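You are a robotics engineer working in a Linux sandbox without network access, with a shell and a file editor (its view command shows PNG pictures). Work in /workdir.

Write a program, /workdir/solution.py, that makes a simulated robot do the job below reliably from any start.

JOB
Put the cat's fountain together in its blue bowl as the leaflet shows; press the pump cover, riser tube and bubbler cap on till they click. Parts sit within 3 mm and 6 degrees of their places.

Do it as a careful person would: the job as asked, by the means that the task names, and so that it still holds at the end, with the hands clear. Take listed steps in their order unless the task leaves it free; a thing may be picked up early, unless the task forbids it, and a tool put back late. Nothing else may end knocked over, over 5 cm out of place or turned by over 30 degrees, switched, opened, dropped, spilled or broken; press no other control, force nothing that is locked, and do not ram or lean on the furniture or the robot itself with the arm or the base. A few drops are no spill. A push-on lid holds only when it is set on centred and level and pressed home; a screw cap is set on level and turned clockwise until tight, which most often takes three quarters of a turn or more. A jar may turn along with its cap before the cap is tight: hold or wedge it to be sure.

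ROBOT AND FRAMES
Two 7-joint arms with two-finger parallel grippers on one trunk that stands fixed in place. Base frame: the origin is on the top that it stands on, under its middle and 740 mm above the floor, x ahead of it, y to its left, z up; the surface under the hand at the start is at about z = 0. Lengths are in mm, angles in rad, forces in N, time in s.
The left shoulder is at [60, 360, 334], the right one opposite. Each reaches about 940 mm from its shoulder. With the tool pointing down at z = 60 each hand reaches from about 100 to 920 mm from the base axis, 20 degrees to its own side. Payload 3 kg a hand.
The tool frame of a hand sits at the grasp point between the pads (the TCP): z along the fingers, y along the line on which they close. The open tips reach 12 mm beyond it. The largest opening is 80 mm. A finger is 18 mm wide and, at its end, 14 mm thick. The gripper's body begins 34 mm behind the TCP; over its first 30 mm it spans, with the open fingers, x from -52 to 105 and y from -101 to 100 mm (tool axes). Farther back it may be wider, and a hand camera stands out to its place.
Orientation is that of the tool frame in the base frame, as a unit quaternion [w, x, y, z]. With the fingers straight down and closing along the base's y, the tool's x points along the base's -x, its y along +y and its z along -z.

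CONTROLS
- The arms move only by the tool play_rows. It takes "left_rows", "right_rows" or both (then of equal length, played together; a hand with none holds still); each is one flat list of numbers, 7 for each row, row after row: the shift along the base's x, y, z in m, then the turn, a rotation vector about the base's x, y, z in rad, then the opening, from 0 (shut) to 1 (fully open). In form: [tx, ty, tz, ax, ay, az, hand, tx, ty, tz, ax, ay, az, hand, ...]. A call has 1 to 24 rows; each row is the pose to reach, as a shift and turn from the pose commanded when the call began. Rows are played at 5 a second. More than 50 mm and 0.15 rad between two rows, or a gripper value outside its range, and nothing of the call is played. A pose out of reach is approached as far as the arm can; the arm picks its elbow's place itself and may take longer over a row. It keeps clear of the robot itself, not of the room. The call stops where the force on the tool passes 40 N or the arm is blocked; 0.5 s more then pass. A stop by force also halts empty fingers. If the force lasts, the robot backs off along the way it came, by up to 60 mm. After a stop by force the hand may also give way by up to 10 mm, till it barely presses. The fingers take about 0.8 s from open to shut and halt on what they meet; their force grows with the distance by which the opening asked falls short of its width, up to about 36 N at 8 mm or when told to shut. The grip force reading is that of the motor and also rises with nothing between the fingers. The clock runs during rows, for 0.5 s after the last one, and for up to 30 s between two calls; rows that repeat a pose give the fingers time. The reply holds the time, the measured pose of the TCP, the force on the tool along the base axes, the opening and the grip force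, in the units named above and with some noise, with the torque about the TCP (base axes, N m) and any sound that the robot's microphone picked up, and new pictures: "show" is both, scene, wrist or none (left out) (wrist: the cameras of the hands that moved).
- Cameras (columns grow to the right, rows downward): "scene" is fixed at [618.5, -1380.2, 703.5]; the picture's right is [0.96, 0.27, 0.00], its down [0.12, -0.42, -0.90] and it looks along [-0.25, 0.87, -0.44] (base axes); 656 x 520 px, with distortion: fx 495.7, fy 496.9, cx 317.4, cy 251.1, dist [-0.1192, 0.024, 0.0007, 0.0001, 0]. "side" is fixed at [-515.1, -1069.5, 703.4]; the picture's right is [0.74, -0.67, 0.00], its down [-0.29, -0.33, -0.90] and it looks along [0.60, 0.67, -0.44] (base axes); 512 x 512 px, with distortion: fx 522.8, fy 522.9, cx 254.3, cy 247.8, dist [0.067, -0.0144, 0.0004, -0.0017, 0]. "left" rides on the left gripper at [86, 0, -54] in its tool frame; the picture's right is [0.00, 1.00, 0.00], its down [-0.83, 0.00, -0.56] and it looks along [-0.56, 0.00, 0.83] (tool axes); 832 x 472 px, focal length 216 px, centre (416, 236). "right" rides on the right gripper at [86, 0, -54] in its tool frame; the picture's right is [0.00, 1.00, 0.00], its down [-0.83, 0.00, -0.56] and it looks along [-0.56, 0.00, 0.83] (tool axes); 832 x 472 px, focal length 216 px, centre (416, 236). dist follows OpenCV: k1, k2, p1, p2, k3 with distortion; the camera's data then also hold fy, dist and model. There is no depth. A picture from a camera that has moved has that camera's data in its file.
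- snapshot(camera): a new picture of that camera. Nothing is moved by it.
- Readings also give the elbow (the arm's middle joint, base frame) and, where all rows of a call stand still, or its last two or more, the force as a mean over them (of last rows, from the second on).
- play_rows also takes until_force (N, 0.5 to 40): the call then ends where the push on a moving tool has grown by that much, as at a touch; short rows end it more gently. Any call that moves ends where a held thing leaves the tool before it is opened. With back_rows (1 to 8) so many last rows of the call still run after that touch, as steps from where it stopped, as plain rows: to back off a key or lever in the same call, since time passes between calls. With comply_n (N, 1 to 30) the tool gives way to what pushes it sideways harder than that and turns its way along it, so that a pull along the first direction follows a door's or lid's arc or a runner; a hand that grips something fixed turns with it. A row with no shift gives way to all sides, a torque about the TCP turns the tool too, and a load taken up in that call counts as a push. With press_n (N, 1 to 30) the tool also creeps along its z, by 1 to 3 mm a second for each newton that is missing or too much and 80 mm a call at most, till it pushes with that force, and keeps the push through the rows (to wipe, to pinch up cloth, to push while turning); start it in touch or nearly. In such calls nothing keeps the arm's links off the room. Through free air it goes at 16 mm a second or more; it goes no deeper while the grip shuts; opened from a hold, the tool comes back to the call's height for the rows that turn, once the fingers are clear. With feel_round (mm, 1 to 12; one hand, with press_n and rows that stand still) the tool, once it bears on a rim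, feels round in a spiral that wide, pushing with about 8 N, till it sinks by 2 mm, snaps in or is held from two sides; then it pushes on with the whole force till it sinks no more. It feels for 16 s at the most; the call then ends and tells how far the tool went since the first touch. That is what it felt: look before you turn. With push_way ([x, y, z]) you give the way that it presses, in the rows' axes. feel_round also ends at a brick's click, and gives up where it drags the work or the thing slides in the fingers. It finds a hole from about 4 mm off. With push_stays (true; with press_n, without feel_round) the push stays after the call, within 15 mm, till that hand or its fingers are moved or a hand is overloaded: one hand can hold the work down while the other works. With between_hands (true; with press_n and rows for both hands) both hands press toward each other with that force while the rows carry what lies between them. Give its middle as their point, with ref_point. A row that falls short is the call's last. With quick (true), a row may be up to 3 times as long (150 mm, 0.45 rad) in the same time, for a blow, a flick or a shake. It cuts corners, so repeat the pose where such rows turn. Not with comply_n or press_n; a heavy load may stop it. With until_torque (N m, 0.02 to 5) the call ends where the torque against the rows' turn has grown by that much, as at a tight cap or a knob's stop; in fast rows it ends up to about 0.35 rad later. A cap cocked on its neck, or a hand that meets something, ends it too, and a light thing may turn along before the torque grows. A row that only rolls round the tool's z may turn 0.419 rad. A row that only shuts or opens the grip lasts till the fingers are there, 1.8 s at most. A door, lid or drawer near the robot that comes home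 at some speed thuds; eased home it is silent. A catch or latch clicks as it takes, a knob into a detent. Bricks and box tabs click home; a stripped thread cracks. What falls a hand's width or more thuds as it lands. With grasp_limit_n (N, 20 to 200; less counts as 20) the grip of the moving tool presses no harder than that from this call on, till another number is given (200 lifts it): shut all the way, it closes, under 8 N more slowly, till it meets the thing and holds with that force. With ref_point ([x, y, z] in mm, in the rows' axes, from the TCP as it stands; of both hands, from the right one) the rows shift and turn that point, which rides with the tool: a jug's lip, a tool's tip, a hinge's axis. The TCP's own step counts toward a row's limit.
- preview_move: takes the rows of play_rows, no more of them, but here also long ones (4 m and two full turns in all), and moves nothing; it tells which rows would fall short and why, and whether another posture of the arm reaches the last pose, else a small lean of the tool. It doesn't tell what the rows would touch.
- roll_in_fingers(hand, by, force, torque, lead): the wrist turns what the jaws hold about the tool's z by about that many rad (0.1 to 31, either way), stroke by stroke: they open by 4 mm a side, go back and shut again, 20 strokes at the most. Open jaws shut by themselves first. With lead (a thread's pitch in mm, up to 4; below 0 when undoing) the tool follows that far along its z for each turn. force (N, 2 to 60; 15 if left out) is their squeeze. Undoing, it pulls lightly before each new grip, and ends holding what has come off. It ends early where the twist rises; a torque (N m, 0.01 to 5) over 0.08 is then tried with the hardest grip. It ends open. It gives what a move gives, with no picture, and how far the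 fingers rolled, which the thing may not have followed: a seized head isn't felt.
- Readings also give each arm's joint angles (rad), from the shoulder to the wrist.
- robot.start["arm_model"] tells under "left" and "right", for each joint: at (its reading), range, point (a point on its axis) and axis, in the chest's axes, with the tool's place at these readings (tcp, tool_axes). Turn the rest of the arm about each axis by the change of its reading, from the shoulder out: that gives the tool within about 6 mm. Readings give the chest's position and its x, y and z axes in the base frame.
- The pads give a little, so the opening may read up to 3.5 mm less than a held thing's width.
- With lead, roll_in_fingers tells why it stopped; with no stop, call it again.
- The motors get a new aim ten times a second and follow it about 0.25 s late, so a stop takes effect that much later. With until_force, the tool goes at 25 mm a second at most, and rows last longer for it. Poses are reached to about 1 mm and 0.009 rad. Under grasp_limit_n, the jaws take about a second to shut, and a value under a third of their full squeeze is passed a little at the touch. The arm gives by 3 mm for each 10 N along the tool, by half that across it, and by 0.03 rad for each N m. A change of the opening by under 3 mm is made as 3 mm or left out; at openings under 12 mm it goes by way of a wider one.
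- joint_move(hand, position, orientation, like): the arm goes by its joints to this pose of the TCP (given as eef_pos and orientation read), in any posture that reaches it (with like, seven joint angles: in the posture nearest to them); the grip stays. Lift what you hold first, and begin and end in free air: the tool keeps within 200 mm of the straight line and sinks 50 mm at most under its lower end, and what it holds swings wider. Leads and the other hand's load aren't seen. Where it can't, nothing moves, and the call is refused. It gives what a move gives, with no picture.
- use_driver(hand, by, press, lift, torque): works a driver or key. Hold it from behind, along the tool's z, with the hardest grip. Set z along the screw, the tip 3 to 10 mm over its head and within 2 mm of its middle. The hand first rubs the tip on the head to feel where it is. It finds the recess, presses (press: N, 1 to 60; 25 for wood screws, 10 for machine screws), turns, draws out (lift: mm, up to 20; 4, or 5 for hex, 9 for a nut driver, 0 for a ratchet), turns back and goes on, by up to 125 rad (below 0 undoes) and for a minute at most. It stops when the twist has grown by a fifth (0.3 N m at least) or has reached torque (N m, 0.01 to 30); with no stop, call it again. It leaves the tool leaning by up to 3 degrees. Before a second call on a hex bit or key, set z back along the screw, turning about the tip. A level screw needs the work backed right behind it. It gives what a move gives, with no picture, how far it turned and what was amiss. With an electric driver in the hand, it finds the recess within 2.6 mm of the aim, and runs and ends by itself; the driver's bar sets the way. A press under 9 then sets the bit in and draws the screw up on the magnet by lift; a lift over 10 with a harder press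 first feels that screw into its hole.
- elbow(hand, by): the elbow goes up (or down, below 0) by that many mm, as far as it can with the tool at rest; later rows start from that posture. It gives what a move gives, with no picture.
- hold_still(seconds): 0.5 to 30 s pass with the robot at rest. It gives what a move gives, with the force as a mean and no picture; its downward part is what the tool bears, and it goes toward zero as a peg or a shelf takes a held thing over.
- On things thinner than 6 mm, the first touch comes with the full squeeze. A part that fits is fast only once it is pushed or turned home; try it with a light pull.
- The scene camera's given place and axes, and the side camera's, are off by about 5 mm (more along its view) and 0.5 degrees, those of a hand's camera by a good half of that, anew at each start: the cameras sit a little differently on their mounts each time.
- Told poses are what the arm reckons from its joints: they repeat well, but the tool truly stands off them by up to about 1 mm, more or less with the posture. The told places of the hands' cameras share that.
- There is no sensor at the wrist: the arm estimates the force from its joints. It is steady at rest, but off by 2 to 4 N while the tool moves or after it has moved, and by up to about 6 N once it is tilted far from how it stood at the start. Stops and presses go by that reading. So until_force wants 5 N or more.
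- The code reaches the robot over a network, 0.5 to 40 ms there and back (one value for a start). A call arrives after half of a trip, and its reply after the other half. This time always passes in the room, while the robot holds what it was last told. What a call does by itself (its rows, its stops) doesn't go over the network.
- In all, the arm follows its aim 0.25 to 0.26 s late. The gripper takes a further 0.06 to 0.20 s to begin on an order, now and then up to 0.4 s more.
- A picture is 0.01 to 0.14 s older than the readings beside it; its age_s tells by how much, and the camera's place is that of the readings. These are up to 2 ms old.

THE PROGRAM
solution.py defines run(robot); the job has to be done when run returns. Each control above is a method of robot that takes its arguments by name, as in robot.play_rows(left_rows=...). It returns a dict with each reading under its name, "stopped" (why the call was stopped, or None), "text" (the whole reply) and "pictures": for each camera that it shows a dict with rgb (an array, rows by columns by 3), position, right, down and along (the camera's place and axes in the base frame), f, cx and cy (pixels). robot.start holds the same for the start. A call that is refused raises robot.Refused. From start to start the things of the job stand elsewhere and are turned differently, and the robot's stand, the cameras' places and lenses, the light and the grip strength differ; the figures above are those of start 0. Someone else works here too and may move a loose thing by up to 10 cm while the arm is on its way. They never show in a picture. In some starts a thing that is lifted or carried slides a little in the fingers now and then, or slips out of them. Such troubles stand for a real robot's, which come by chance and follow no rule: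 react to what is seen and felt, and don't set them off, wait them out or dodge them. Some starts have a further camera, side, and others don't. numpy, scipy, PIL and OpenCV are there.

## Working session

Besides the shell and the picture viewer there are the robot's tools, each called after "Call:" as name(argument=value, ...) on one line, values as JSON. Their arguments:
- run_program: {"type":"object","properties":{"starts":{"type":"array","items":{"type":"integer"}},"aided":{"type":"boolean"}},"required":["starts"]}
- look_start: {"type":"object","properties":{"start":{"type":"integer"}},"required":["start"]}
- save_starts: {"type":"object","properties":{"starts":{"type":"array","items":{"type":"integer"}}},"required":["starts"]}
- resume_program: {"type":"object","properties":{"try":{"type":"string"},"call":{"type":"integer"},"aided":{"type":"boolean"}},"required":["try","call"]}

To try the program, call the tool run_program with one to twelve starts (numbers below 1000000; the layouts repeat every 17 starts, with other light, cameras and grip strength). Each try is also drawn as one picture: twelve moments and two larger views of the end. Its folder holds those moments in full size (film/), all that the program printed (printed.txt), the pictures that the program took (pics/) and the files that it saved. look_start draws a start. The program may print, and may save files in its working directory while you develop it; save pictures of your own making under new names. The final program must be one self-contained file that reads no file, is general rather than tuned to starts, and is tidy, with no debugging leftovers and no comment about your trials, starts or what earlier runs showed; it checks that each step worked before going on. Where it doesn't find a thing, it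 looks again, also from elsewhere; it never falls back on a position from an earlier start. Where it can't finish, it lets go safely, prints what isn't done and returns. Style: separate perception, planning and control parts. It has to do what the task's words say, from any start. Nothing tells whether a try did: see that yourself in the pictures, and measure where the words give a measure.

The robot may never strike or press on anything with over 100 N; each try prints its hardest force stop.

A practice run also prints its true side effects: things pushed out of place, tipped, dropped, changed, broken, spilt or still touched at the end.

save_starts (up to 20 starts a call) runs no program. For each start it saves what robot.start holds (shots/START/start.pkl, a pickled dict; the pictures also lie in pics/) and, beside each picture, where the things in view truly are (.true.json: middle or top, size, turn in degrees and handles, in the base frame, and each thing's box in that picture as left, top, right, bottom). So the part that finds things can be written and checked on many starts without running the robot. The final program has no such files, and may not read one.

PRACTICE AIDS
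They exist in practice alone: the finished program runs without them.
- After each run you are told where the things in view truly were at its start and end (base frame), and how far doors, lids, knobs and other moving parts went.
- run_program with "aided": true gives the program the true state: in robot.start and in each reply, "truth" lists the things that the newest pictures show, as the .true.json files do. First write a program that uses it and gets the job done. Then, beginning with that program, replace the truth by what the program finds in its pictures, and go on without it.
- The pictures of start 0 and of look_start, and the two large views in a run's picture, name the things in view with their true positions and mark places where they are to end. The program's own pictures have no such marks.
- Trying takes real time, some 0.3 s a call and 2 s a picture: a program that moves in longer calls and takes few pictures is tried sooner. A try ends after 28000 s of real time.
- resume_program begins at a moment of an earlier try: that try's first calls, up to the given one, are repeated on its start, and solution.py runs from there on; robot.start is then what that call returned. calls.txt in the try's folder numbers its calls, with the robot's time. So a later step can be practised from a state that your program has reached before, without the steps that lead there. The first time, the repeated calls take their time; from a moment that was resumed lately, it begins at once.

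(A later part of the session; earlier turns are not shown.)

```bash
cd /workdir && cat src/a_head.py src/e_control.py src/f_job.py
```

```text
"""Assemble the cat fountain in its bowl, in the order of the leaflet.

The right arm does the work and sees with its hand camera.  The file has five parts:
the catalogue of parts, perception, planning, control, and the job that ties them together.
Lengths are in mm, angles in rad and forces in N, in the base frame unless said otherwise.
"""
import re
from collections import Counter
from dataclasses import dataclass, field, replace
from functools import cached_property
from itertools import islice, product

import cv2
import numpy as np
from scipy.ndimage import gaussian_filter, maximum_filter, minimum_filter
from scipy.optimize import least_squares
from scipy.sparse.csgraph import dijkstra
from scipy.spatial.transform import Rotation

UP = np.array([0.0, 0.0, 1.0])


class Trouble(Exception):
    """A step did not go as it should."""


def turn_about(axis, angle):
    """Rotation matrices about x, y or z (axis 0, 1, 2) for an angle or an array of angles."""
    angle = np.asarray(angle, float)
    i, j = (axis + 1) % 3, (axis + 2) % 3
    matrix = np.zeros(angle.shape + (3, 3))
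    matrix[..., axis, axis] = 1.0
    matrix[..., i, i] = matrix[..., j, j] = np.cos(angle)
    matrix[..., j, i] = np.sin(angle)
    matrix[..., i, j] = -np.sin(angle)
    return matrix


def unit(vectors):
    return vectors / np.maximum(np.linalg.norm(vectors, axis=-1, keepdims=True), 1e-9)


def apart(points, place):
    """Level distance."""
    return np.linalg.norm((points - place)[..., :2], axis=-1)


def circle(radius, height, count=8):
    return turn_about(2, np.linspace(0, 2 * np.pi, count, endpoint=False)) @ (radius, 0, height)


def box_edges(low, high, spacing):
    """Points along the edges of a box."""
    ticks = [np.linspace(a, b, int((b - a) / spacing) + 2) for a, b in zip(low, high)]
    points = np.stack(np.meshgrid(*ticks), -1).reshape(-1, 3)
    on_face = np.isclose(points, low) | np.isclose(points, high)
    return points[on_face.sum(1) >= 2]


@dataclass(frozen=True, eq=False)
class Pose:
    """A frame: its origin, and its axes as the columns of a matrix."""
    at: np.ndarray
    axes: np.ndarray = field(default_factory=lambda: np.eye(3))

    def to_outer(self, points):
        return np.asarray(points, float) @ self.axes.T + self.at

    def to_inner(self, points):
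        return (np.asarray(points, float) - self.at) @ self.axes

    def carrying(self, inner):
        """The outer pose of a frame that is given in this one."""
        return Pose(self.to_outer(inner.at), self.axes @ inner.axes)

    def inverse(self):
        return Pose(-self.at @ self.axes, self.axes.T)

    def shifted(self, shift):
        return Pose(self.at + shift, self.axes)

    def moved(self, shift, turn):
        """Shifted, and turned about its own origin by a rotation vector, in outer axes."""
        return Pose(self.at + shift, Rotation.from_rotvec(turn).as_matrix() @ self.axes)

    def step_to(self, other):
        """The shift and the rotation vector that lead to another pose."""
        return other.at - self.at, Rotation.from_matrix(other.axes @ self.axes.T).as_rotvec()

    def line_to(self, other, spacing):
        """Poses along the straight way to another pose, without this one."""
        shift, turn = self.step_to(other)
        count = int(max(np.linalg.norm(shift) / spacing, np.linalg.norm(turn) / 0.12)) + 1
        return [self.moved(shift * k / count, turn * k / count) for k in range(1, count + 1)]


def tool_axes(heading, lean=0.0, roll=0.0):
    """Axes of a tool that points down, with its camera looking along the heading.

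    A positive lean swings the fingers towards the heading and lowers the camera;
    the roll then raises one end of the gripper's body.
    """
    return turn_about(2, heading) @ turn_about(1, np.pi - lean) @ turn_about(0, roll)


def heading_of(axes):
    """The heading of a tool, as tool_axes takes it."""
    return np.arctan2(-axes[0, 1], axes[1, 1])


def yaw_of(pose):
    """The heading of an upright frame."""
    return np.arctan2(pose.axes[1, 0], pose.axes[0, 0])


def upright(at, heading=0.0):
    return Pose(np.array(at, float), turn_about(2, heading))


# ======================================================================================
# Control
# ======================================================================================

class Blocked(Exception):
    """The robot will not go to a posture."""

    def __init__(self, joints):
        super().__init__()
        self.joints = joints


def clicked(reply):
    return bool(re.search(r"heard:.*(snap|click)", reply["text"]))


class Arm:
    """Moves one arm and keeps its latest readings."""
    MOST_ROWS = 24
    GRIP_FORCE = 40

    def __init__(self, robot, side, readings):
        self.robot, self.side, self.readings = robot, side, readings
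        self.kinematics = Kinematics(robot.start["arm_model"][side], robot.start["chest position"])
        self.opening = self.width

    def _reading(self, name):
        return np.array(self.readings[f"{self.side}_{name}"], float)

    @property
    def joints(self):
        return self._reading("joint angles")

    @property
    def width(self):
        return float(self._reading("grip_width"))

    @property
    def squeeze(self):
        return float(self._reading("gripper_force"))

    @property
    def balls(self):
        return arm_balls(self.kinematics, self.joints)

    @property
    def pose(self):
        turn = Rotation.from_quat(np.roll(self._reading("orientation"), -1))
        return Pose(self._reading("eef_pos"), turn.as_matrix())

    def _rows(self, poses):
        here, grip = self.pose, float(np.clip(self.opening / FULL_OPENING, 0, 1))
        rows = [np.r_[shift / 1000, turn, grip] for shift, turn in map(here.step_to, poses)]
        return {f"{self.side}_rows": np.concatenate(rows).tolist()}

    def _note(self, reply):
        self.readings.update(reply)
        return reply

    def rest(self, seconds):
        self._note(self.robot.hold_still(seconds=seconds))

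    def grips(self):
        """Whether the fingers press on something; a soft thing may give way for a moment, so they feel again."""
        for _ in range(3):
            if self.squeeze > 0.35:
                break
            self.rest(0.5)
        return self.width > 2 and self.squeeze > 0.35

    def _false_alarm(self, reply):
        """Whether a move was stopped for a lost load that is still in the fingers."""
        return "held thing left" in (reply["stopped"] or "") and self.grips()

    def play(self, poses, **options):
        """Lead the tool through poses, one row each."""
        return self._note(self.robot.play_rows(**self._rows(poses), **options))

    def follow(self, corners, spacing=15.0, **options):
        """Lead the tool straight from one pose to the next, until something stops it."""
        poses = [pose for a, b in zip([self.pose, *corners], corners) for pose in a.line_to(b, spacing)]
        while True:
            rows, poses = poses[:self.MOST_ROWS], poses[self.MOST_ROWS:]
            reply = self.play(rows, **options)
            if self._false_alarm(reply):
                poses = rows[np.argmin([np.linalg.norm(row.at - self.pose.at) for row in rows]):][1:] + poses
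            elif reply["stopped"]:
                return reply
            if not poses:
                return reply

    def press_till_click(self):
        """Push down ever harder; whether a click was heard."""
        return any(clicked(self.play([self.pose] * 8, press_n=force, push_way=[0, 0, -1])) for force in (17, 23, 30))

    def move_joints(self, joints):
        """Go straight in joint space, in pieces short enough to keep the way known and to be accepted."""
        start = self.joints
        goals = list(np.linspace(joints, start, int(np.abs(joints - start)[:6].max() / 1.0) + 1, endpoint=False))
        while goals:
            pose = self.kinematics.tool(goals[-1])
            turn = np.roll(Rotation.from_matrix(pose.axes).as_quat(), 1)
            try:
                reply = self._note(self.robot.joint_move(
                    hand=self.side, position=pose.at.tolist(), orientation=turn.tolist(), like=goals[-1].tolist()))
            except self.robot.Refused as refusal:
                if np.abs(goals[-1] - start).max() < 0.15:
                    raise Blocked(goals[-1]) from refusal
                goals.append((goals[-1] + start) / 2)
                continue
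            if self._false_alarm(reply):
                continue
            if reply["stopped"]:
                raise Trouble(f"the {self.side} arm was stopped on its way: {reply['stopped']}")
            start = goals.pop()

    def set_opening(self, opening, **options):
        self.opening = opening
        return self.play([self.pose], **options)

    def grasp(self, opening=0):
        self.set_opening(opening, grasp_limit_n=self.GRIP_FORCE)

    def grasp_softly(self, opening):
        """Close on a soft thing only so far; whether it comes to lie quietly in the fingers."""
        self.grasp(opening)
        widths, steady = [], True
        for seconds in (2.0, 0.5, 0.5):
            self.rest(seconds)
            widths.append(self.width)
            steady &= 0.7 < self.squeeze < 2.7 + 0.4 * (opening - self.width)
        return steady and np.ptp(widths) < 0.6

    def snapshot(self):
        return self.robot.snapshot(camera=self.side)["pictures"][self.side]


# ======================================================================================
# The job
# ======================================================================================

class Job:
    """Ties perception, planning and control together."""
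    ATTEMPTS = 7
    PARKING = Pose(np.array([400.0, 300.0, 250.0]), tool_axes(0.0))
    FOLDED = np.array([0, 0, 0, 2.8, 2.7, -0.3, 0])
    LOOKOUTS = [(100, -300), (260, -360), (260, -60), (260, 240), (100, 280)]
    MORE_LOOKOUTS = [(20, 400), (380, 120), (200, 60), (380, -200), (170, -170), (20, -420)]
    NUDGES = [(0, 0), (0, 0), (1.3, 0), (-1.3, 0), (0, 1.3), (0, -1.3), (2.6, 0), (-2.6, 0)]

    def __init__(self, robot):
        readings = dict(robot.start)
        self.idle_arm, self.arm = Arm(robot, "left", readings), Arm(robot, "right", readings)
        self.planner, self.table = Planner(self.arm.kinematics), Table()
        self.handling = Handling(self.planner, self.table, self.idle_arm.balls)
        self.mount = Pose(np.zeros(3))
        self.survey = self.held = self.grip = self.origin = self.bowl_home = None
        self.at_bowl, self.first_views, self.clutter = self.FOLDED, [], self.table.unexplained

    @property
    def to_do(self):
        return STEPS[max(len(self.table.fitted) - 1, 0):]

    def run(self):
        try:
            self.persist(self.prepare, lambda: None)
            while self.to_do:
                self.persist(self.install, self.recover)
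        except Trouble:
            print("Not done:", ", ".join(part.name for part in self.to_do))
        else:
            print("The fountain is assembled.")
        self.withdraw()

    def persist(self, step, remedy):
        for attempt in range(self.ATTEMPTS):
            try:
                if attempt:
                    remedy()
                return step()
            except Trouble as trouble:
                print(f"{(self.to_do or [BOWL])[0].name}: {trouble}")
        raise Trouble

    # ---- getting about ----

    def travel(self, joints, around, arm=None, level=False):
        arm = arm or self.arm
        planner = self.planner if arm is self.arm else Planner(arm.kinematics)
        if joints is None:
            raise Trouble("no posture of the arm suits")
        for attempt in range(10):
            way = planner.route(arm.joints, joints, around, level and attempt < 5)
            try:
                for posture in way or ():
                    arm.move_joints(posture)
            except Blocked as blocked:
                planner.refused.append(blocked.joints)
                if np.abs(blocked.joints - joints).max() < 0.15:
                    break
                continue
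            if way:
                return
        raise Trouble("the arm finds no way")

    def rise(self, height):
        self.arm.follow([self.arm.pose.shifted(max(height - self.arm.pose.at[2], 10) * UP)], until_force=15)

    def carry(self, station):
        around = replace(self.handling.around(self.held.kind.width, held=self.held), travel_gap=NARROW_GAP)
        level = abs(self.arm.pose.axes[2] @ station.frame.carrying(self.grip).axes[2]) > 0.95
        self.travel(station.joints, around, level=level)
        self.check_grip()

    def park_idle_arm(self):
        around = replace(self.handling.aloft(), other_arm=self.arm.balls)
        choice = Planner(self.idle_arm.kinematics).posture_for([self.PARKING], around, self.idle_arm.joints)
        self.travel(choice and choice[1], around, self.idle_arm)
        self.handling.other_arm = self.idle_arm.balls

    def withdraw(self):
        try:
            self.free_hand()
            self.travel(self.lookout(self.LOOKOUTS[1]), self.handling.aloft())
        except Trouble as trouble:
            print("Could not withdraw:", trouble)

    # ---- looking ----

    def look(self):
        return View(self.arm.snapshot(), self.arm.pose, self.arm.width, self.mount)

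    def look_from(self, joints):
        if self.arm.pose.at[2] < 75:
            self.rise(90)
        self.travel(joints, self.handling.aloft())
        return self.look()

    def lookout(self, place):
        """A posture that has the camera straight above a place, which is given from the arm's foot."""
        headings = np.arctan2(place[1], place[0]) / 2 + np.radians([0, 20, -20, 40, -40])
        target = np.r_[self.arm.kinematics.shoulder[:2] + place, 0]
        return self.handling.posture(self.handling.aimed_at(target, 280, headings, [-34]), self.arm.joints)

    def look_round(self, lookouts, earlier=()):
        postures = (self.lookout(place) for place in lookouts)
        views = [*earlier, *(self.look_from(joints) for joints in postures if joints is not None)]
        self.survey = Survey(views, self.arm.kinematics.shoulder, self.table.leaflet_x if self.first_views else None)
        self.table.leaflet_x = self.survey.leaflet_x

    def examine(self, guess):
        """Look, from two sides if possible, how a part rests near a guess; None if it is not there."""
        views = []
        while len(views) < 2 and (joints := self.handling.viewpoint(guess, self.arm.joints, views)) is not None:
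            views.append(self.look_from(joints))
        seen = likeliest_rest(views, guess, self.table.things()) if views else None
        return seen.stood_at(0.0) if seen and seen.tilt < 0.12 and abs(seen.pose.at[2]) < 3 else seen

    def search(self, part):
        """Look closely wherever a part may have fallen."""
        known = self.table.things()
        places = [thing.pose.at for thing in self.survey.find([part], known)]
        places += self.survey.traces(part, known, self.first_views, self.clutter)[:4]
        if part is self.to_do[0]:
            places.insert(2, self.table.seat_of(part).at)
        for place in places:
            seen = self.examine(Thing(part, upright(place)))
            if seen and not any(seen.overlaps(other) for other in self.table.loose if not other.kind.wide):
                self.table.loose.insert(0, seen)
                return

    def take_stock(self, unsure=None):
        """Find the loose things; where some are missing, look closely, and from elsewhere too."""
        wanted = [STAND, *self.to_do]
        for lookouts in ((), self.MORE_LOOKOUTS):
            self.look_round(lookouts, self.survey.views)
            self.table.loose = self.survey.inventory(wanted, self.table.loose, self.table.fitted, unsure)
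            for part in lacking(self.to_do, self.table.loose):
                self.search(part)
            if not lacking(wanted, self.table.loose):
                break
        self.table.unexplained = self.survey.unexplained(self.table.things())

    def prepare(self):
        """Make room, find the bowl, calibrate the camera on it, and find the parts."""
        self.park_idle_arm()
        self.look_round(self.LOOKOUTS)
        if not (bowl := self.survey.find_bowl()):
            self.look_round(self.MORE_LOOKOUTS, self.survey.views)
            bowl = self.survey.find_bowl()
        if not bowl:
            raise Trouble("the bowl is not to be seen")
        place, views = bowl.pose.at, []
        inward = self.arm.kinematics.shoulder - place
        for turn, back in ((0, 0), (1.4, 0), (-1.4, 0), (0, 60)):
            pose = upright(place, np.arctan2(inward[1], inward[0]) + turn).carrying(
                Pose(np.array([-back, 0, 96]), tool_axes(0.0)))
            views.append(self.look_from(self.handling.posture([pose], self.arm.joints if views else self.FOLDED)))
        mount, bowl = calibrate(views, bowl)
        if bowl.support < SEEN:
            raise Trouble("the bowl is not where it was seen")
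        self.mount, self.table.fitted, self.at_bowl = mount, [bowl], self.arm.joints
        for view in self.survey.views:
            view.mount_at(mount)
        self.take_stock()
        self.first_views, self.clutter = self.survey.views, self.table.unexplained

    def confirm(self, thing, view):
        """Measure a loose thing from nearby; it stands flat, or else a little askew."""
        for spans, spread in (((7, 7, 0), STANDING), ((7, 7, 5), ADRIFT)):
            seen = track(view, thing, self.table.things(thing), spans, spread, any_turn=True)
            if borne_out(seen):
                self.table.update(thing, seen)
                return seen
        self.table.loose.remove(thing)
        raise Trouble("it is not where it was seen")

    def watch_bowl(self, view, hiding, span=6):
        """Measure the bowl, if enough of it shows; gives the height at which the table seems to be."""
        bowl = self.table.find(BOWL)
        others = self.table.things(bowl) + hiding
        if not measurable(view, bowl, others):
            return 0 * UP
        seen = track(view, bowl, others, (span, span, 0), LEVEL)
        if seen.support < GLIMPSED:
            raise Trouble("the bowl is not where it was seen")
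        self.table.move_bowl(seen.pose.at)
        return seen.pose.at[2] * UP

    def watch_held(self, view):
        """Measure how the held part sits in the fingers; gives it in the base frame."""
        part = self.held.kind
        shape = Squashed(part.shape, view.opening + 1.2) if part.soft else part.shape
        guess = Thing(replace(part, shape=shape), view.tool.carrying(self.held.pose))
        seen = track(view, guess, self.table.things(), (9, 9, 13))
        pose = seen.pose if seen.support > SEEN else guess.pose
        self.held = Thing(part, view.tool.inverse().carrying(pose))
        return Thing(part, pose)

    def aim(self):
        """Look at the held part, the bowl and the part's guide; gives the seat."""
        self.check_grip()
        part, view = self.held.kind, self.look()
        hiding = [self.watch_held(view)]
        lift = self.watch_bowl(view, hiding)
        guide = self.table.find(part.guide)
        others = self.table.things(guide) + hiding
        if part.guide not in (BOWL, HOLDER) and measurable(view, guide, others):
            seen = sight([view], guide.shifted(lift), (0, 0, 0), STANDING, others)
            if seen.support > 0.5:
                self.table.update(guide, seen.shifted((guide.pose.at - seen.pose.at) * UP))
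        return self.table.seat_of(part).shifted(lift)

    # ---- handling ----

    def holds(self):
        return self.held and self.arm.grips() and -9 < self.arm.width - self.held.kind.width < 7

    def check_grip(self):
        if not self.holds():
            raise Trouble("it slipped out of the fingers")

    def foot(self):
        return self.arm.pose.to_outer(self.held.pose.at)

    def tool_for(self, axes, foot, top=UP):
        """The pose of the tool, near the given axes, that has the part's foot at a place and its top up, or as given."""
        axes = Rotation.align_vectors(top, axes @ self.held.pose.axes[:, 2])[0].as_matrix() @ axes
        return Pose(foot - axes @ self.held.pose.at, axes)

    def approach(self, station, opening):
        self.arm.set_opening(opening)
        self.travel(station.joints, self.handling.around(opening))

    def come_down(self, corners):
        """Lead the open fingers from the first pose to the last, or back again if they are stopped."""
        self.arm.follow(corners[1:], 8.0, until_force=10)
        if np.linalg.norm(self.arm.pose.at - corners[-1].at) > 2.5:
            self.arm.follow(corners[-2::-1])
            raise Trouble("something is in the fingers' way")

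    def cradle(self, thing, frame, grip):
        """Grip a soft part lightly; if that grip is unsteady, try it with the wrist turned a little."""
        frames = (frame.carrying(upright(0 * UP, turn)) for turn in 2 * (0.2, -0.2, 0.1, -0.1, 0.3, -0.3))
        others = (other for other in frames if self.handling.is_clear(thing, other, grip))
        while not self.arm.grasp_softly(thing.kind.width - 6.5) and (other := next(others, None)):
            self.arm.set_opening(thing.kind.opening)
            self.arm.follow([other.carrying(grip)], until_force=10)

    def take(self, thing, station, grip):
        """Come down on a part, grip it and lift it."""
        part, tool = thing.kind, station.frame.carrying(grip)
        corners = [tool.shifted(step) for step in station.way]
        self.come_down([*corners, tool])
        if part.soft:
            self.cradle(thing, station.frame, grip)
        else:
            self.arm.grasp()
        spin = upright((0, 0, 0), yaw_of(station.frame.inverse().carrying(thing.pose)) if part.shape.period else 0)
        self.held, self.grip, self.origin = Thing(part, grip.inverse().carrying(spin)), grip, station
        if not self.holds():
            self.let_go(part.opening, corners[::-1])
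            raise Trouble("the fingers missed it")
        self.table.loose.remove(thing)
        self.arm.follow(corners[::-1], 10.0)
        self.check_grip()

    def let_go(self, opening, corners):
        """Open and draw back; gives the part as it was left."""
        left = replace(self.held, pose=self.arm.pose.carrying(self.held.pose))
        self.held = None
        self.arm.set_opening(opening)
        self.arm.follow(corners, 10.0)
        return left

    def set_down(self, station):
        """Put the held part down outside its seat."""
        part, frame = self.held.kind, station.frame
        self.carry(station)
        self.watch_held(self.look())
        tool = self.tool_for(frame.carrying(self.grip).axes, frame.at, frame.axes[:, 2])
        self.arm.follow([tool.shifted(10 * UP)], until_force=10)
        self.arm.follow([tool.shifted(-0.8 * UP)], 2.0, until_force=6)
        self.check_grip()
        left = self.let_go(part.opening, [tool.shifted(station.way[0])])
        self.table.loose.insert(0, left if left.fallen else left.stood_at(Thing(part, frame).spot[2]))

    def view_of(self, thing, earlier=()):
        """A close picture of a thing, from wherever the camera has a free view of it."""
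        return self.look_from(self.handling.viewpoint(thing, self.arm.joints, earlier))

    def slide_bowl(self, shift):
        """Draw the bowl along the table with the shut fingers."""
        if not (station := self.handling.sliding(shift, self.arm.joints)):
            raise Trouble("there is no way to slide the bowl")
        expected = self.table.find(BOWL).pose.at
        self.approach(station, 0)
        self.watch_bowl(self.look(), [])
        place = self.table.find(BOWL).pose.at
        tool = station.frame.shifted(place - expected).carrying(IN_BOWL)
        self.come_down([tool.shifted(step) for step in station.way])
        self.arm.follow([tool], 4.0, until_force=30)
        self.table.move_bowl(place + shift + self.arm.pose.at - tool.at)
        self.arm.follow([self.arm.pose.shifted(z * UP - 5 * unit(shift)) for z in (0, 30)])
        self.watch_bowl(self.look(), [], span=14)

    def return_bowl(self):
        """Slide the bowl back if it was slid aside, as soon as the way is free."""
        for _ in range(3):
            if self.bowl_home is None:
                return
            shift = self.bowl_home - self.table.find(BOWL).pose.at
            if np.linalg.norm(shift) < 10:
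                self.bowl_home = None
            elif self.handling.sliding(shift, self.arm.joints):
                self.slide_bowl(shift)

    def stage(self, thing):
        """Bring a part nearer to standing in a handy place, or else slide the bowl out of the way for that."""
        if thing.fallen:
            self.table.loose.remove(thing)
            if not (thing := self.examine(thing)):
                raise Trouble("it is not where it was seen")
            self.table.loose.insert(0, thing)
        else:
            thing = self.confirm(thing, self.view_of(thing))
        self.watch_bowl(self.view_of(self.table.find(BOWL)), [])
        if transfer := self.handling.staging(thing, self.arm.joints):
            self.approach(transfer.take, thing.kind.opening)
            self.take(thing, transfer.take, transfer.grip)
            self.set_down(transfer.put)
        elif (shift := self.handling.making_room(thing, self.arm.joints)) is not None:
            if self.bowl_home is None:
                self.bowl_home = self.table.find(BOWL).pose.at
            self.slide_bowl(shift)
        else:
            raise Trouble("there is no way to grip it")

    def fetch(self, part):
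        """Take a part as it must be held; gives the station at its seat."""
        for _ in range(9):
            thing = next((thing for thing in self.table.loose if thing.kind is part), None)
            if not thing:
                raise Trouble("it is not to be seen")
            if thing.fallen or not (transfer := self.handling.fitting(thing, self.at_bowl)):
                self.stage(thing)
                continue
            self.approach(transfer.take, part.opening)
            seen = self.confirm(thing, self.look())
            shift = (seen.pose.at - thing.pose.at) * (1, 1, 0)
            station = replace(transfer.take, frame=transfer.take.frame.shifted(shift))
            if self.handling.is_clear(seen, station.frame, transfer.grip):
                self.take(seen, station, transfer.grip)
                return transfer.put
        raise Trouble("there is no room to grip it")

    def insert(self, station):
        """Lower the held part into its seat, with small changes of aim if it is blocked, and press it home."""
        part, axes = self.held.kind, station.frame.carrying(self.grip).axes
        seat = self.aim()
        entry = (part.entry - part.seat) * UP
        steps = [*station.way, entry + 8 * UP] if len(station.way) > 1 else [entry + 8 * UP]
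        self.arm.follow([self.tool_for(axes, seat.at + step) for step in steps], 10.0, until_force=10)
        for nudge in self.NUDGES:
            seat = self.aim().shifted(station.frame.axes[:, :2] @ nudge)
            if not self.handling.palm_is_clear(self.tool_for(axes, seat.at)):
                raise Trouble("it has shifted too far in the fingers")
            self.arm.follow([self.tool_for(axes, seat.at + entry + 3 * UP)])
            spacing = max(1.5, (entry[2] + 5) / 22)
            reply = self.arm.follow([self.tool_for(axes, seat.at - 1.5 * UP)], spacing, until_force=15)
            self.check_grip()
            if self.foot()[2] < seat.at[2] + 2.5 and (not part.clicks or clicked(reply) or self.arm.press_till_click()):
                return
            self.arm.follow([self.tool_for(axes, self.foot() * (1, 1, 0) + (part.entry + 8) * UP)], 6.0)
        raise Trouble("it does not go into its seat")

    def check_seated(self, left):
        """Look, from two sides if need be, whether a part that was let go sits in its place."""
        part = left.kind
        for look in (self.look, lambda: self.view_of(left)):
            view = look()
            seen = track(view, left, self.table.things())
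            off = seen.pose.at - self.watch_bowl(view, [seen]) - self.table.seat_of(part).at
            if borne_out(seen) and np.linalg.norm(off) < 2.7 and seen.tilt < np.radians(4.5):
                self.table.fitted.append(seen.stood_at(part.seat))
                return
        self.table.loose.insert(0, seen)
        raise Trouble("it does not sit in its place")

    def install(self):
        part = self.to_do[0]
        station = self.fetch(part)
        self.carry(station)
        self.at_bowl = self.arm.joints
        self.insert(station)
        self.check_seated(self.let_go(part.width + 8, [self.arm.pose.shifted(station.way[-1])]))
        self.return_bowl()

    # ---- after a mishap ----

    def free_hand(self):
        """Rise, and put back what the hand still holds."""
        if self.holds():
            self.rise(max(110, (self.arm.pose.at + self.handling.above(self.held.kind, self.foot()))[2]))
            self.set_down(self.origin)
        self.rise(110)
        self.held = None
        self.arm.set_opening(FULL_OPENING)

    def recover(self):
        self.free_hand()
        self.look_round(self.LOOKOUTS)
        bowl, *contents = self.table.fitted
        seen = self.survey.check(bowl, contents)
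        if seen.support < SEEN:
            seen = max(seen, self.survey.check(bowl, contents, 110.0), key=lambda fit: fit.support)
            self.table.move_bowl(seen.pose.at)
        self.take_stock(next((part for part in self.to_do[:1] if not part.wide), None))


def run(robot):
    Job(robot).run()
```

```bash
cd /workdir && cat src/d2_handling.py
```

```text
def rings_of(thing):
    """Upright rings and cylinders that cover a thing."""
    kind, (x, y, z) = thing.kind, thing.pose.at
    if kind is BOWL:
        return [(x, y, 86.8, 92, -100, 60), (x, y, 77.8, 92, -100, 36), solid(x, y, 80, 6), solid(x, y, 19.5, 12)]
    if thing.tilt < 0.2:
        return [solid(x, y, radius, z + top) for radius, top in kind.bulk]
    radius, length = kind.shape.radius, kind.shape.height
    stations = thing.pose.to_outer(np.linspace(0, length, int(length / radius) + 2)[:, None] * UP)
    return [solid(x, y, radius, z + radius * np.sin(thing.tilt)) for x, y, z in stations]


@dataclass
class Table:
    """What stands where: the bowl with what is fitted in it, and the loose things."""
    leaflet_x: float = 500.0
    fitted: list = field(default_factory=list)
    loose: list = field(default_factory=list)
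    unexplained: np.ndarray = field(default_factory=lambda: np.zeros((0, 3)))

    def things(self, without=None):
        return [thing for thing in self.fitted + self.loose if thing is not without]

    def find(self, kind):
        return next((thing for thing in self.things() if thing.kind is kind), None)

    def is_bare(self, place, radius):
        return np.count_nonzero(apart(self.unexplained, place) < radius) < 4 + radius / 6

    def in_bowl(self, place):
        return apart(place, self.find(BOWL).middle) < BOWL.shape.radius

    def update(self, thing, seen):
        for things in (self.fitted, self.loose):
            things[:] = [seen if other is thing else other for other in things]

    def move_bowl(self, place):
        """Note a new place of the bowl; what is fitted in it goes along."""
        shift = (place - self.find(BOWL).pose.at) * (1, 1, 0)
        self.fitted = [thing.shifted(shift) for thing in self.fitted]

    def seat_of(self, part):
        """Where a part belongs; the holder's wells go to the left and right, as in the leaflet."""
        guide, bowl = self.find(part.guide).pose, self.find(BOWL).pose
        places = [bowl.at + side * guide.axes @ WELL_AT.at for side in (1, -1)] if part is CARTRIDGE else [guide.at]
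        place = next(place for place in places
                     if not any(other.kind is part and apart(place, other.middle) < 20 for other in self.fitted))
        return upright((*place[:2], part.seat), np.pi / 2)


@dataclass
class Station:
    """Where a part is taken or set down.

    way lists shifts from the frame, along which the hand comes in; joints is its posture at the first of them.
    """
    frame: Pose
    way: list
    joints: np.ndarray


@dataclass
class Transfer:
    """One grip on a part, from one station to another."""
    grip: Pose
    take: Station
    put: Station


class Handling:
    """Chooses viewpoints, grips and stations."""
    TURNS = np.radians(np.arange(0, 360, 15))
    SIDE_HOLDS = [(0.65, 2), (0.65, 6), (0.35, 6), (0.65, 9), (0.1, 9), (0.65, 11), (0.65, 12.5)]
    HIGHEST_THING = RISER.shape.height

    def __init__(self, planner, table, other_arm):
        self.planner, self.table, self.other_arm = planner, table, other_arm

    def around(self, opening, without=None, held=None):
        """The surroundings of the open hand, or of the hand with a thing that is given in the tool frame."""
        hand = hand_points(opening)
        if held:
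            skin = np.vstack([circle(radius, z, 16) for radius, top in held.kind.bulk for z in (0, top)])
            hand = np.vstack([hand, held.pose.to_outer(skin)])
        rings = [ring for thing in self.table.things(without) for ring in rings_of(thing)]
        return Surroundings(rings, self.table.leaflet_x, self.other_arm, hand)

    def aloft(self):
        """The surroundings of an open hand that keeps above whatever may stand on the table."""
        return replace(self.around(FULL_OPENING), floor=self.HIGHEST_THING, travel_gap=NARROW_GAP)

    def posture(self, poses, near):
        """The best posture for any of these poses above the table, or None."""
        best = self.planner.best_path([[pose] for pose in poses], self.aloft(), near)

    def shows(self, tool, target, thing):
        """Whether nothing but a thing itself stands between the camera and a point of it."""
        rings = self.around(FULL_OPENING, thing).rings + self.planner.foot[1:]
        ray = np.linspace(tool.to_outer(CAMERA_AT), target, 40)
        return gap_to_rings(ray[np.linalg.norm(ray - target, axis=1) > 24], rings).min() > 6

    @staticmethod
    def aimed_at(target, distance, headings, leans):
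        """Poses of the tool in which the camera looks at a point from a distance."""
        turns = [tool_axes(heading, np.radians(lean)) for heading in headings for lean in leans]
        return [Pose(target - axes @ (CAMERA_AT + distance * CAMERA_ALONG), axes) for axes in turns]

    def viewpoint(self, thing, near, earlier=()):
        """A posture for a close and new view of a thing, or None; if possible a free view, and a slanting one."""
        poses = self.aimed_at(thing.middle, 155 + thing.kind.size, self.TURNS, (-54, -44, -34, -24, -14, 0))
        poses = [pose for pose in poses
                 if all(np.linalg.norm(pose.to_outer(CAMERA_AT) - view.camera.at) > 90 for view in earlier)]
        free = [pose for pose in poses if self.shows(pose, thing.middle, thing)]
        slanting = [pose for pose in free if pose.axes[2] @ CAMERA_ALONG > -0.95]
        postures = (self.posture(choice, near) for choice in (slanting, free, poses))
        return next((joints for joints in postures if joints is not None), None)

    def _station(self, choices, grip, around, near, least_gap=1.5):
        """The best among several (frame, way) choices, or None."""
        paths = []
        for frame, way in choices:
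            corners = [frame.shifted(step).carrying(grip) for step in (*way, 0 * UP)]
            paths.append(corners[:1] + [pose for a, b in zip(corners, corners[1:]) for pose in a.line_to(b, 7)])
        best = self.planner.best_path(paths, around, near, least_gap)
        return best and Station(*choices[best[0]], best[1])

    def above(self, part, place):
        """The rise that takes the fingers off a part at a place, and the part off what it is sunk in or threaded on."""
        tops = [other.pose.at[2] + other.kind.shape.height for other in self.table.fitted
                if apart(other.middle, place) < (BOWL.shape.radius if other.kind is BOWL else 20)]
        return max(max(tops, default=0) + 9 - place[2], part.rise) * UP

    def _take(self, thing, pose, turns, grip, near):
        """The hand arrives where the camera sees the part."""
        part, above = thing.kind, self.above(thing.kind, pose.at)
        frames = [pose.carrying(upright((0, 0, 0), turn)) for turn in turns]
        choices = [(frame, [above, 12 * UP]) for frame in frames if self.table.in_bowl(pose.at)
                   or self.shows(frame.shifted(above).carrying(grip), pose.to_outer(part.tips * UP), thing)]
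        return self._station(choices, grip, self.around(part.opening, thing), near)

    def _put(self, thing, seat, turns, grip, near):
        """A wide part arrives to one side of its seat, so that the camera can see past it."""
        part, above = thing.kind, self.above(thing.kind, seat.at)
        frames = [seat.carrying(upright((0, 0, 0), turn)) for turn in turns]
        if part.wide:
            choices = [(frame, [above + side * frame.axes[:, 1], above]) for frame in frames for side in (110, -110)]
        else:
            choices = [(frame, [above]) for frame in frames]
        return self._station(choices, grip, self.around(part.width + 8, thing), near)

    def is_clear(self, thing, frame, grip):
        """Whether the open hand has room to grip a thing in this frame."""
        poses = [frame.shifted(z * UP).carrying(grip) for z in (0, thing.kind.rise)]
        room, foot = self.planner.hand_gaps(poses, self.around(thing.kind.opening, thing))
        return room.min() > 1 and foot.min() > 0.5

    def palm_is_clear(self, tool):
        """Whether the gripper's body touches nothing at a pose."""
        return self.planner.hand_gaps([tool], replace(self.around(FULL_OPENING), hand=HAND_POINTS))[0].min() > 1

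    def fitting(self, thing, near):
        """A transfer of an upright part to its seat, or None."""
        part, seat = thing.kind, self.table.seat_of(thing.kind)
        inward = self.table.find(BOWL).pose.at - seat.at
        for grip in map(part.grip, part.leans):
            turns = list(np.arctan2(inward[1], inward[0]) - yaw_of(seat) + np.radians([0, 10, -10, 20, -20])
                         if part is CARTRIDGE else self.TURNS)
            while put := self._put(thing, seat, turns, grip, near):
                turn = yaw_of(put.frame) - yaw_of(seat)
                if take := self._take(thing, thing.pose, [turn, turn + np.pi] if part is HOLDER else self.TURNS,
                                      grip, put.joints):
                    return Transfer(grip, take, put)
                turns = [other for other in turns if part is HOLDER and np.cos(other - turn) < 0.999]
        return None

    def _handy_spots(self, thing, near):
        """Free spots on the table, the nearest first, from which a part can be taken with its own grip."""
        part = thing.kind
        rings = self.around(FULL_OPENING, thing).rings + self.planner.foot[1:]
        for reach in (25, 45, 70, 100, 130, 160, 200, 240, 280):
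            for spot in thing.middle * (1, 1, 0) + circle(reach, 0, 16):
                if (gap_to_rings(spot[None] + 3 * UP, rings) > part.size + 15
                        and self.table.is_bare(spot, part.size + 15)
                        and all(self._take(thing, upright(spot + shift), self.TURNS, part.grip(part.leans[0]), near)
                                for shift in (0, *circle(8, 0, 4)))):
                    yield spot

    def _stand(self, thing, grip, near):
        """A station at which a part that is held with this grip can be stood on the table, or None."""
        around = self.around(thing.kind.opening, thing)
        stations = (self._station([(upright(spot, turn), [50 * UP]) for turn in self.TURNS], grip, around, near)
                    for spot in islice(self._handy_spots(thing, near), 20))
        return next(filter(None, stations), None)

    def _slight_take(self, thing, near):
        """A grip and a station for lifting a part out of a tight place, or None.

        The way out draws back as it rises, which unfolds the arm.
        """
        part, around = thing.kind, self.around(thing.kind.opening, thing)
        inward = thing.pose.to_inner(self.planner.foot_centre)
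        frames = [thing.pose.carrying(upright((0, 0, 0), np.arctan2(inward[1], inward[0]) + turn)) for turn in self.TURNS]
        slight = [part.slight_grip(lean, reach) for reach in (14, 10, 6.5) for lean in (-45, -55, -35, -62, 20)]
        for grip in (part.grip(0), *slight):
            backs = [-unit(frame.carrying(grip).axes[:, 2] * (1, 1, 0)) for frame in frames]
            choices = [(frame, [65 * UP + 20 * back, 25 * UP + 4 * back]) for frame, back in zip(frames, backs)]
            if station := self._station(choices, grip, around, near, least_gap=3.0):
                return grip, station
        return None

    def staging(self, thing, near):
        """A transfer to a handy spot for a part that cannot be taken as it must be held, or None."""
        if thing.fallen:
            return self._righting(thing, near)
        if not (found := self._slight_take(thing, near)):
            return None
        grip, take = found
        put = self._stand(thing, grip, take.joints)
        return put and Transfer(grip, take, put)

    def _tippings(self, thing, pose, near, tip=True):
        """Ways to take a fallen part at a pose: a grip, a station, and the tilt at which to set it down.

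        With tip, the wrist stands a lying part up, or lays an upturned one on its side, and gravity may do the rest.
        """
        part, lying, around = thing.kind, Thing(thing.kind, pose), self.around(thing.kind.opening, thing)
        headings = self.TURNS if np.sin(lying.tilt) < 0.2 else [np.arctan2(*pose.axes[1::-1, 2])]
        tilts = np.pi / 2 + np.arange(0, 0.35, 0.1) if lying.tilt > 2 else np.arange(0, 0.38 * part.tipping_angle, 0.1)
        leans = sorted(np.radians(np.arange(-60, 46, 5)), key=abs)
        spins = [0.0] if len(headings) > 1 else [0.0, 0.17, -0.17, 0.33, -0.33]
        way = [(75 if self.table.in_bowl(pose.at) else 50) * UP]
        for spin, tilt, hold, lean, side in product(spins, tilts if tip else [lying.tilt], self.SIDE_HOLDS, leans, (1, -1)):
            grip = part.side_grip(lean + side * lying.tilt, *hold)
            landing = part.resting(0 * UP, 0.0, side * tilt).carrying(grip)
            if landing.axes[2, 2] > -0.5 or landing.to_outer(around.hand)[:, 2].min() < 2.5:
                continue
            frames = [part.centred(lying.middle, heading + np.pi * (side < 0), side * lying.tilt)
                      .carrying(upright(0 * UP, spin)) for heading in headings]
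            if station := self._station([(frame, way) for frame in frames], grip, around, near):
                yield grip, station, side * tilt

    def _righting(self, thing, near):
        """A transfer that stands a fallen part up, or else leaves it lying better for that; or None."""
        part, around = thing.kind, self.around(thing.kind.opening, thing)
        for tip in (True, False):
            ways = list(islice(self._tippings(thing, thing.pose, near, tip), 3))
            spots = islice(self._handy_spots(thing, near), 0, 24 if ways else 0, 2)
            for spot, (grip, take, tilt) in ((spot, way) for spot in spots for way in ways):
                choices = [(part.resting(spot, turn, tilt), [50 * UP]) for turn in self.TURNS]
                while put := self._station(choices, grip, around, take.joints):
                    if abs(tilt) < 0.5 or any(self._tippings(thing, put.frame, put.joints)):
                        return Transfer(grip, take, put)
                    choices = [choice for choice in choices if choice[0] is not put.frame]
        return None

    def sliding(self, shift, near):
        """A station at which the shut fingers have drawn the bowl along by a shift, from inside; or None.

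        They meet its wall squarely if they can, so that it does not turn.
        """
        bowl = self.table.find(BOWL)
        rings = [ring for thing in self.table.loose for ring in rings_of(thing)] + self.planner.foot[1:]
        track = np.linspace(bowl.pose.at, bowl.pose.at + shift, 8) + 2 * UP
        gaps = np.minimum(gap_to_rings(track, rings), self.table.leaflet_x - track[:, 0]) - BOWL.shape.radius
        if gaps.min() < min(gaps[0] - 1, 6) or not self.table.is_bare(track[-1], BOWL.shape.radius):
            return None
        end = upright(track[-1] * (1, 1, 0) + TO_WALL * unit(shift), np.arctan2(shift[1], shift[0]))
        start = -shift - 12 * unit(shift)
        stations = (self._station([(end.carrying(upright(0 * UP, turn)), [start + 30 * UP, start]) for turn in turns],
                                  IN_BOWL, self.around(0, bowl), near, least_gap=3.0)
                    for turns in (self.TURNS[::6], self.TURNS))
        return next(filter(None, stations), None)

    def making_room(self, thing, near):
        """A small shift of the bowl after which a part beside it can be lifted out, with some to spare; or None."""
        bowl = self.table.find(BOWL).pose.at
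        if self.table.in_bowl(thing.middle):
            return None
        for spare, distance in product((6, 0), (20, 40, 60, 80, 100)):
            shifts = sorted(circle(distance, 0, 24), key=lambda shift: -apart(bowl + shift, thing.middle))[:10]
            free = (shift for shift in shifts if self.sliding(shift, near))
            for shift in islice(free, 2):
                table = replace(self.table)
                table.move_bowl(bowl + shift - spare * unit(shift))
                after = Handling(self.planner, table, self.other_arm)
                if (any(after._tippings(thing, thing.pose, near, tip=False)) if thing.fallen
                        else after._slight_take(thing, near)):
                    return shift
        return None
```

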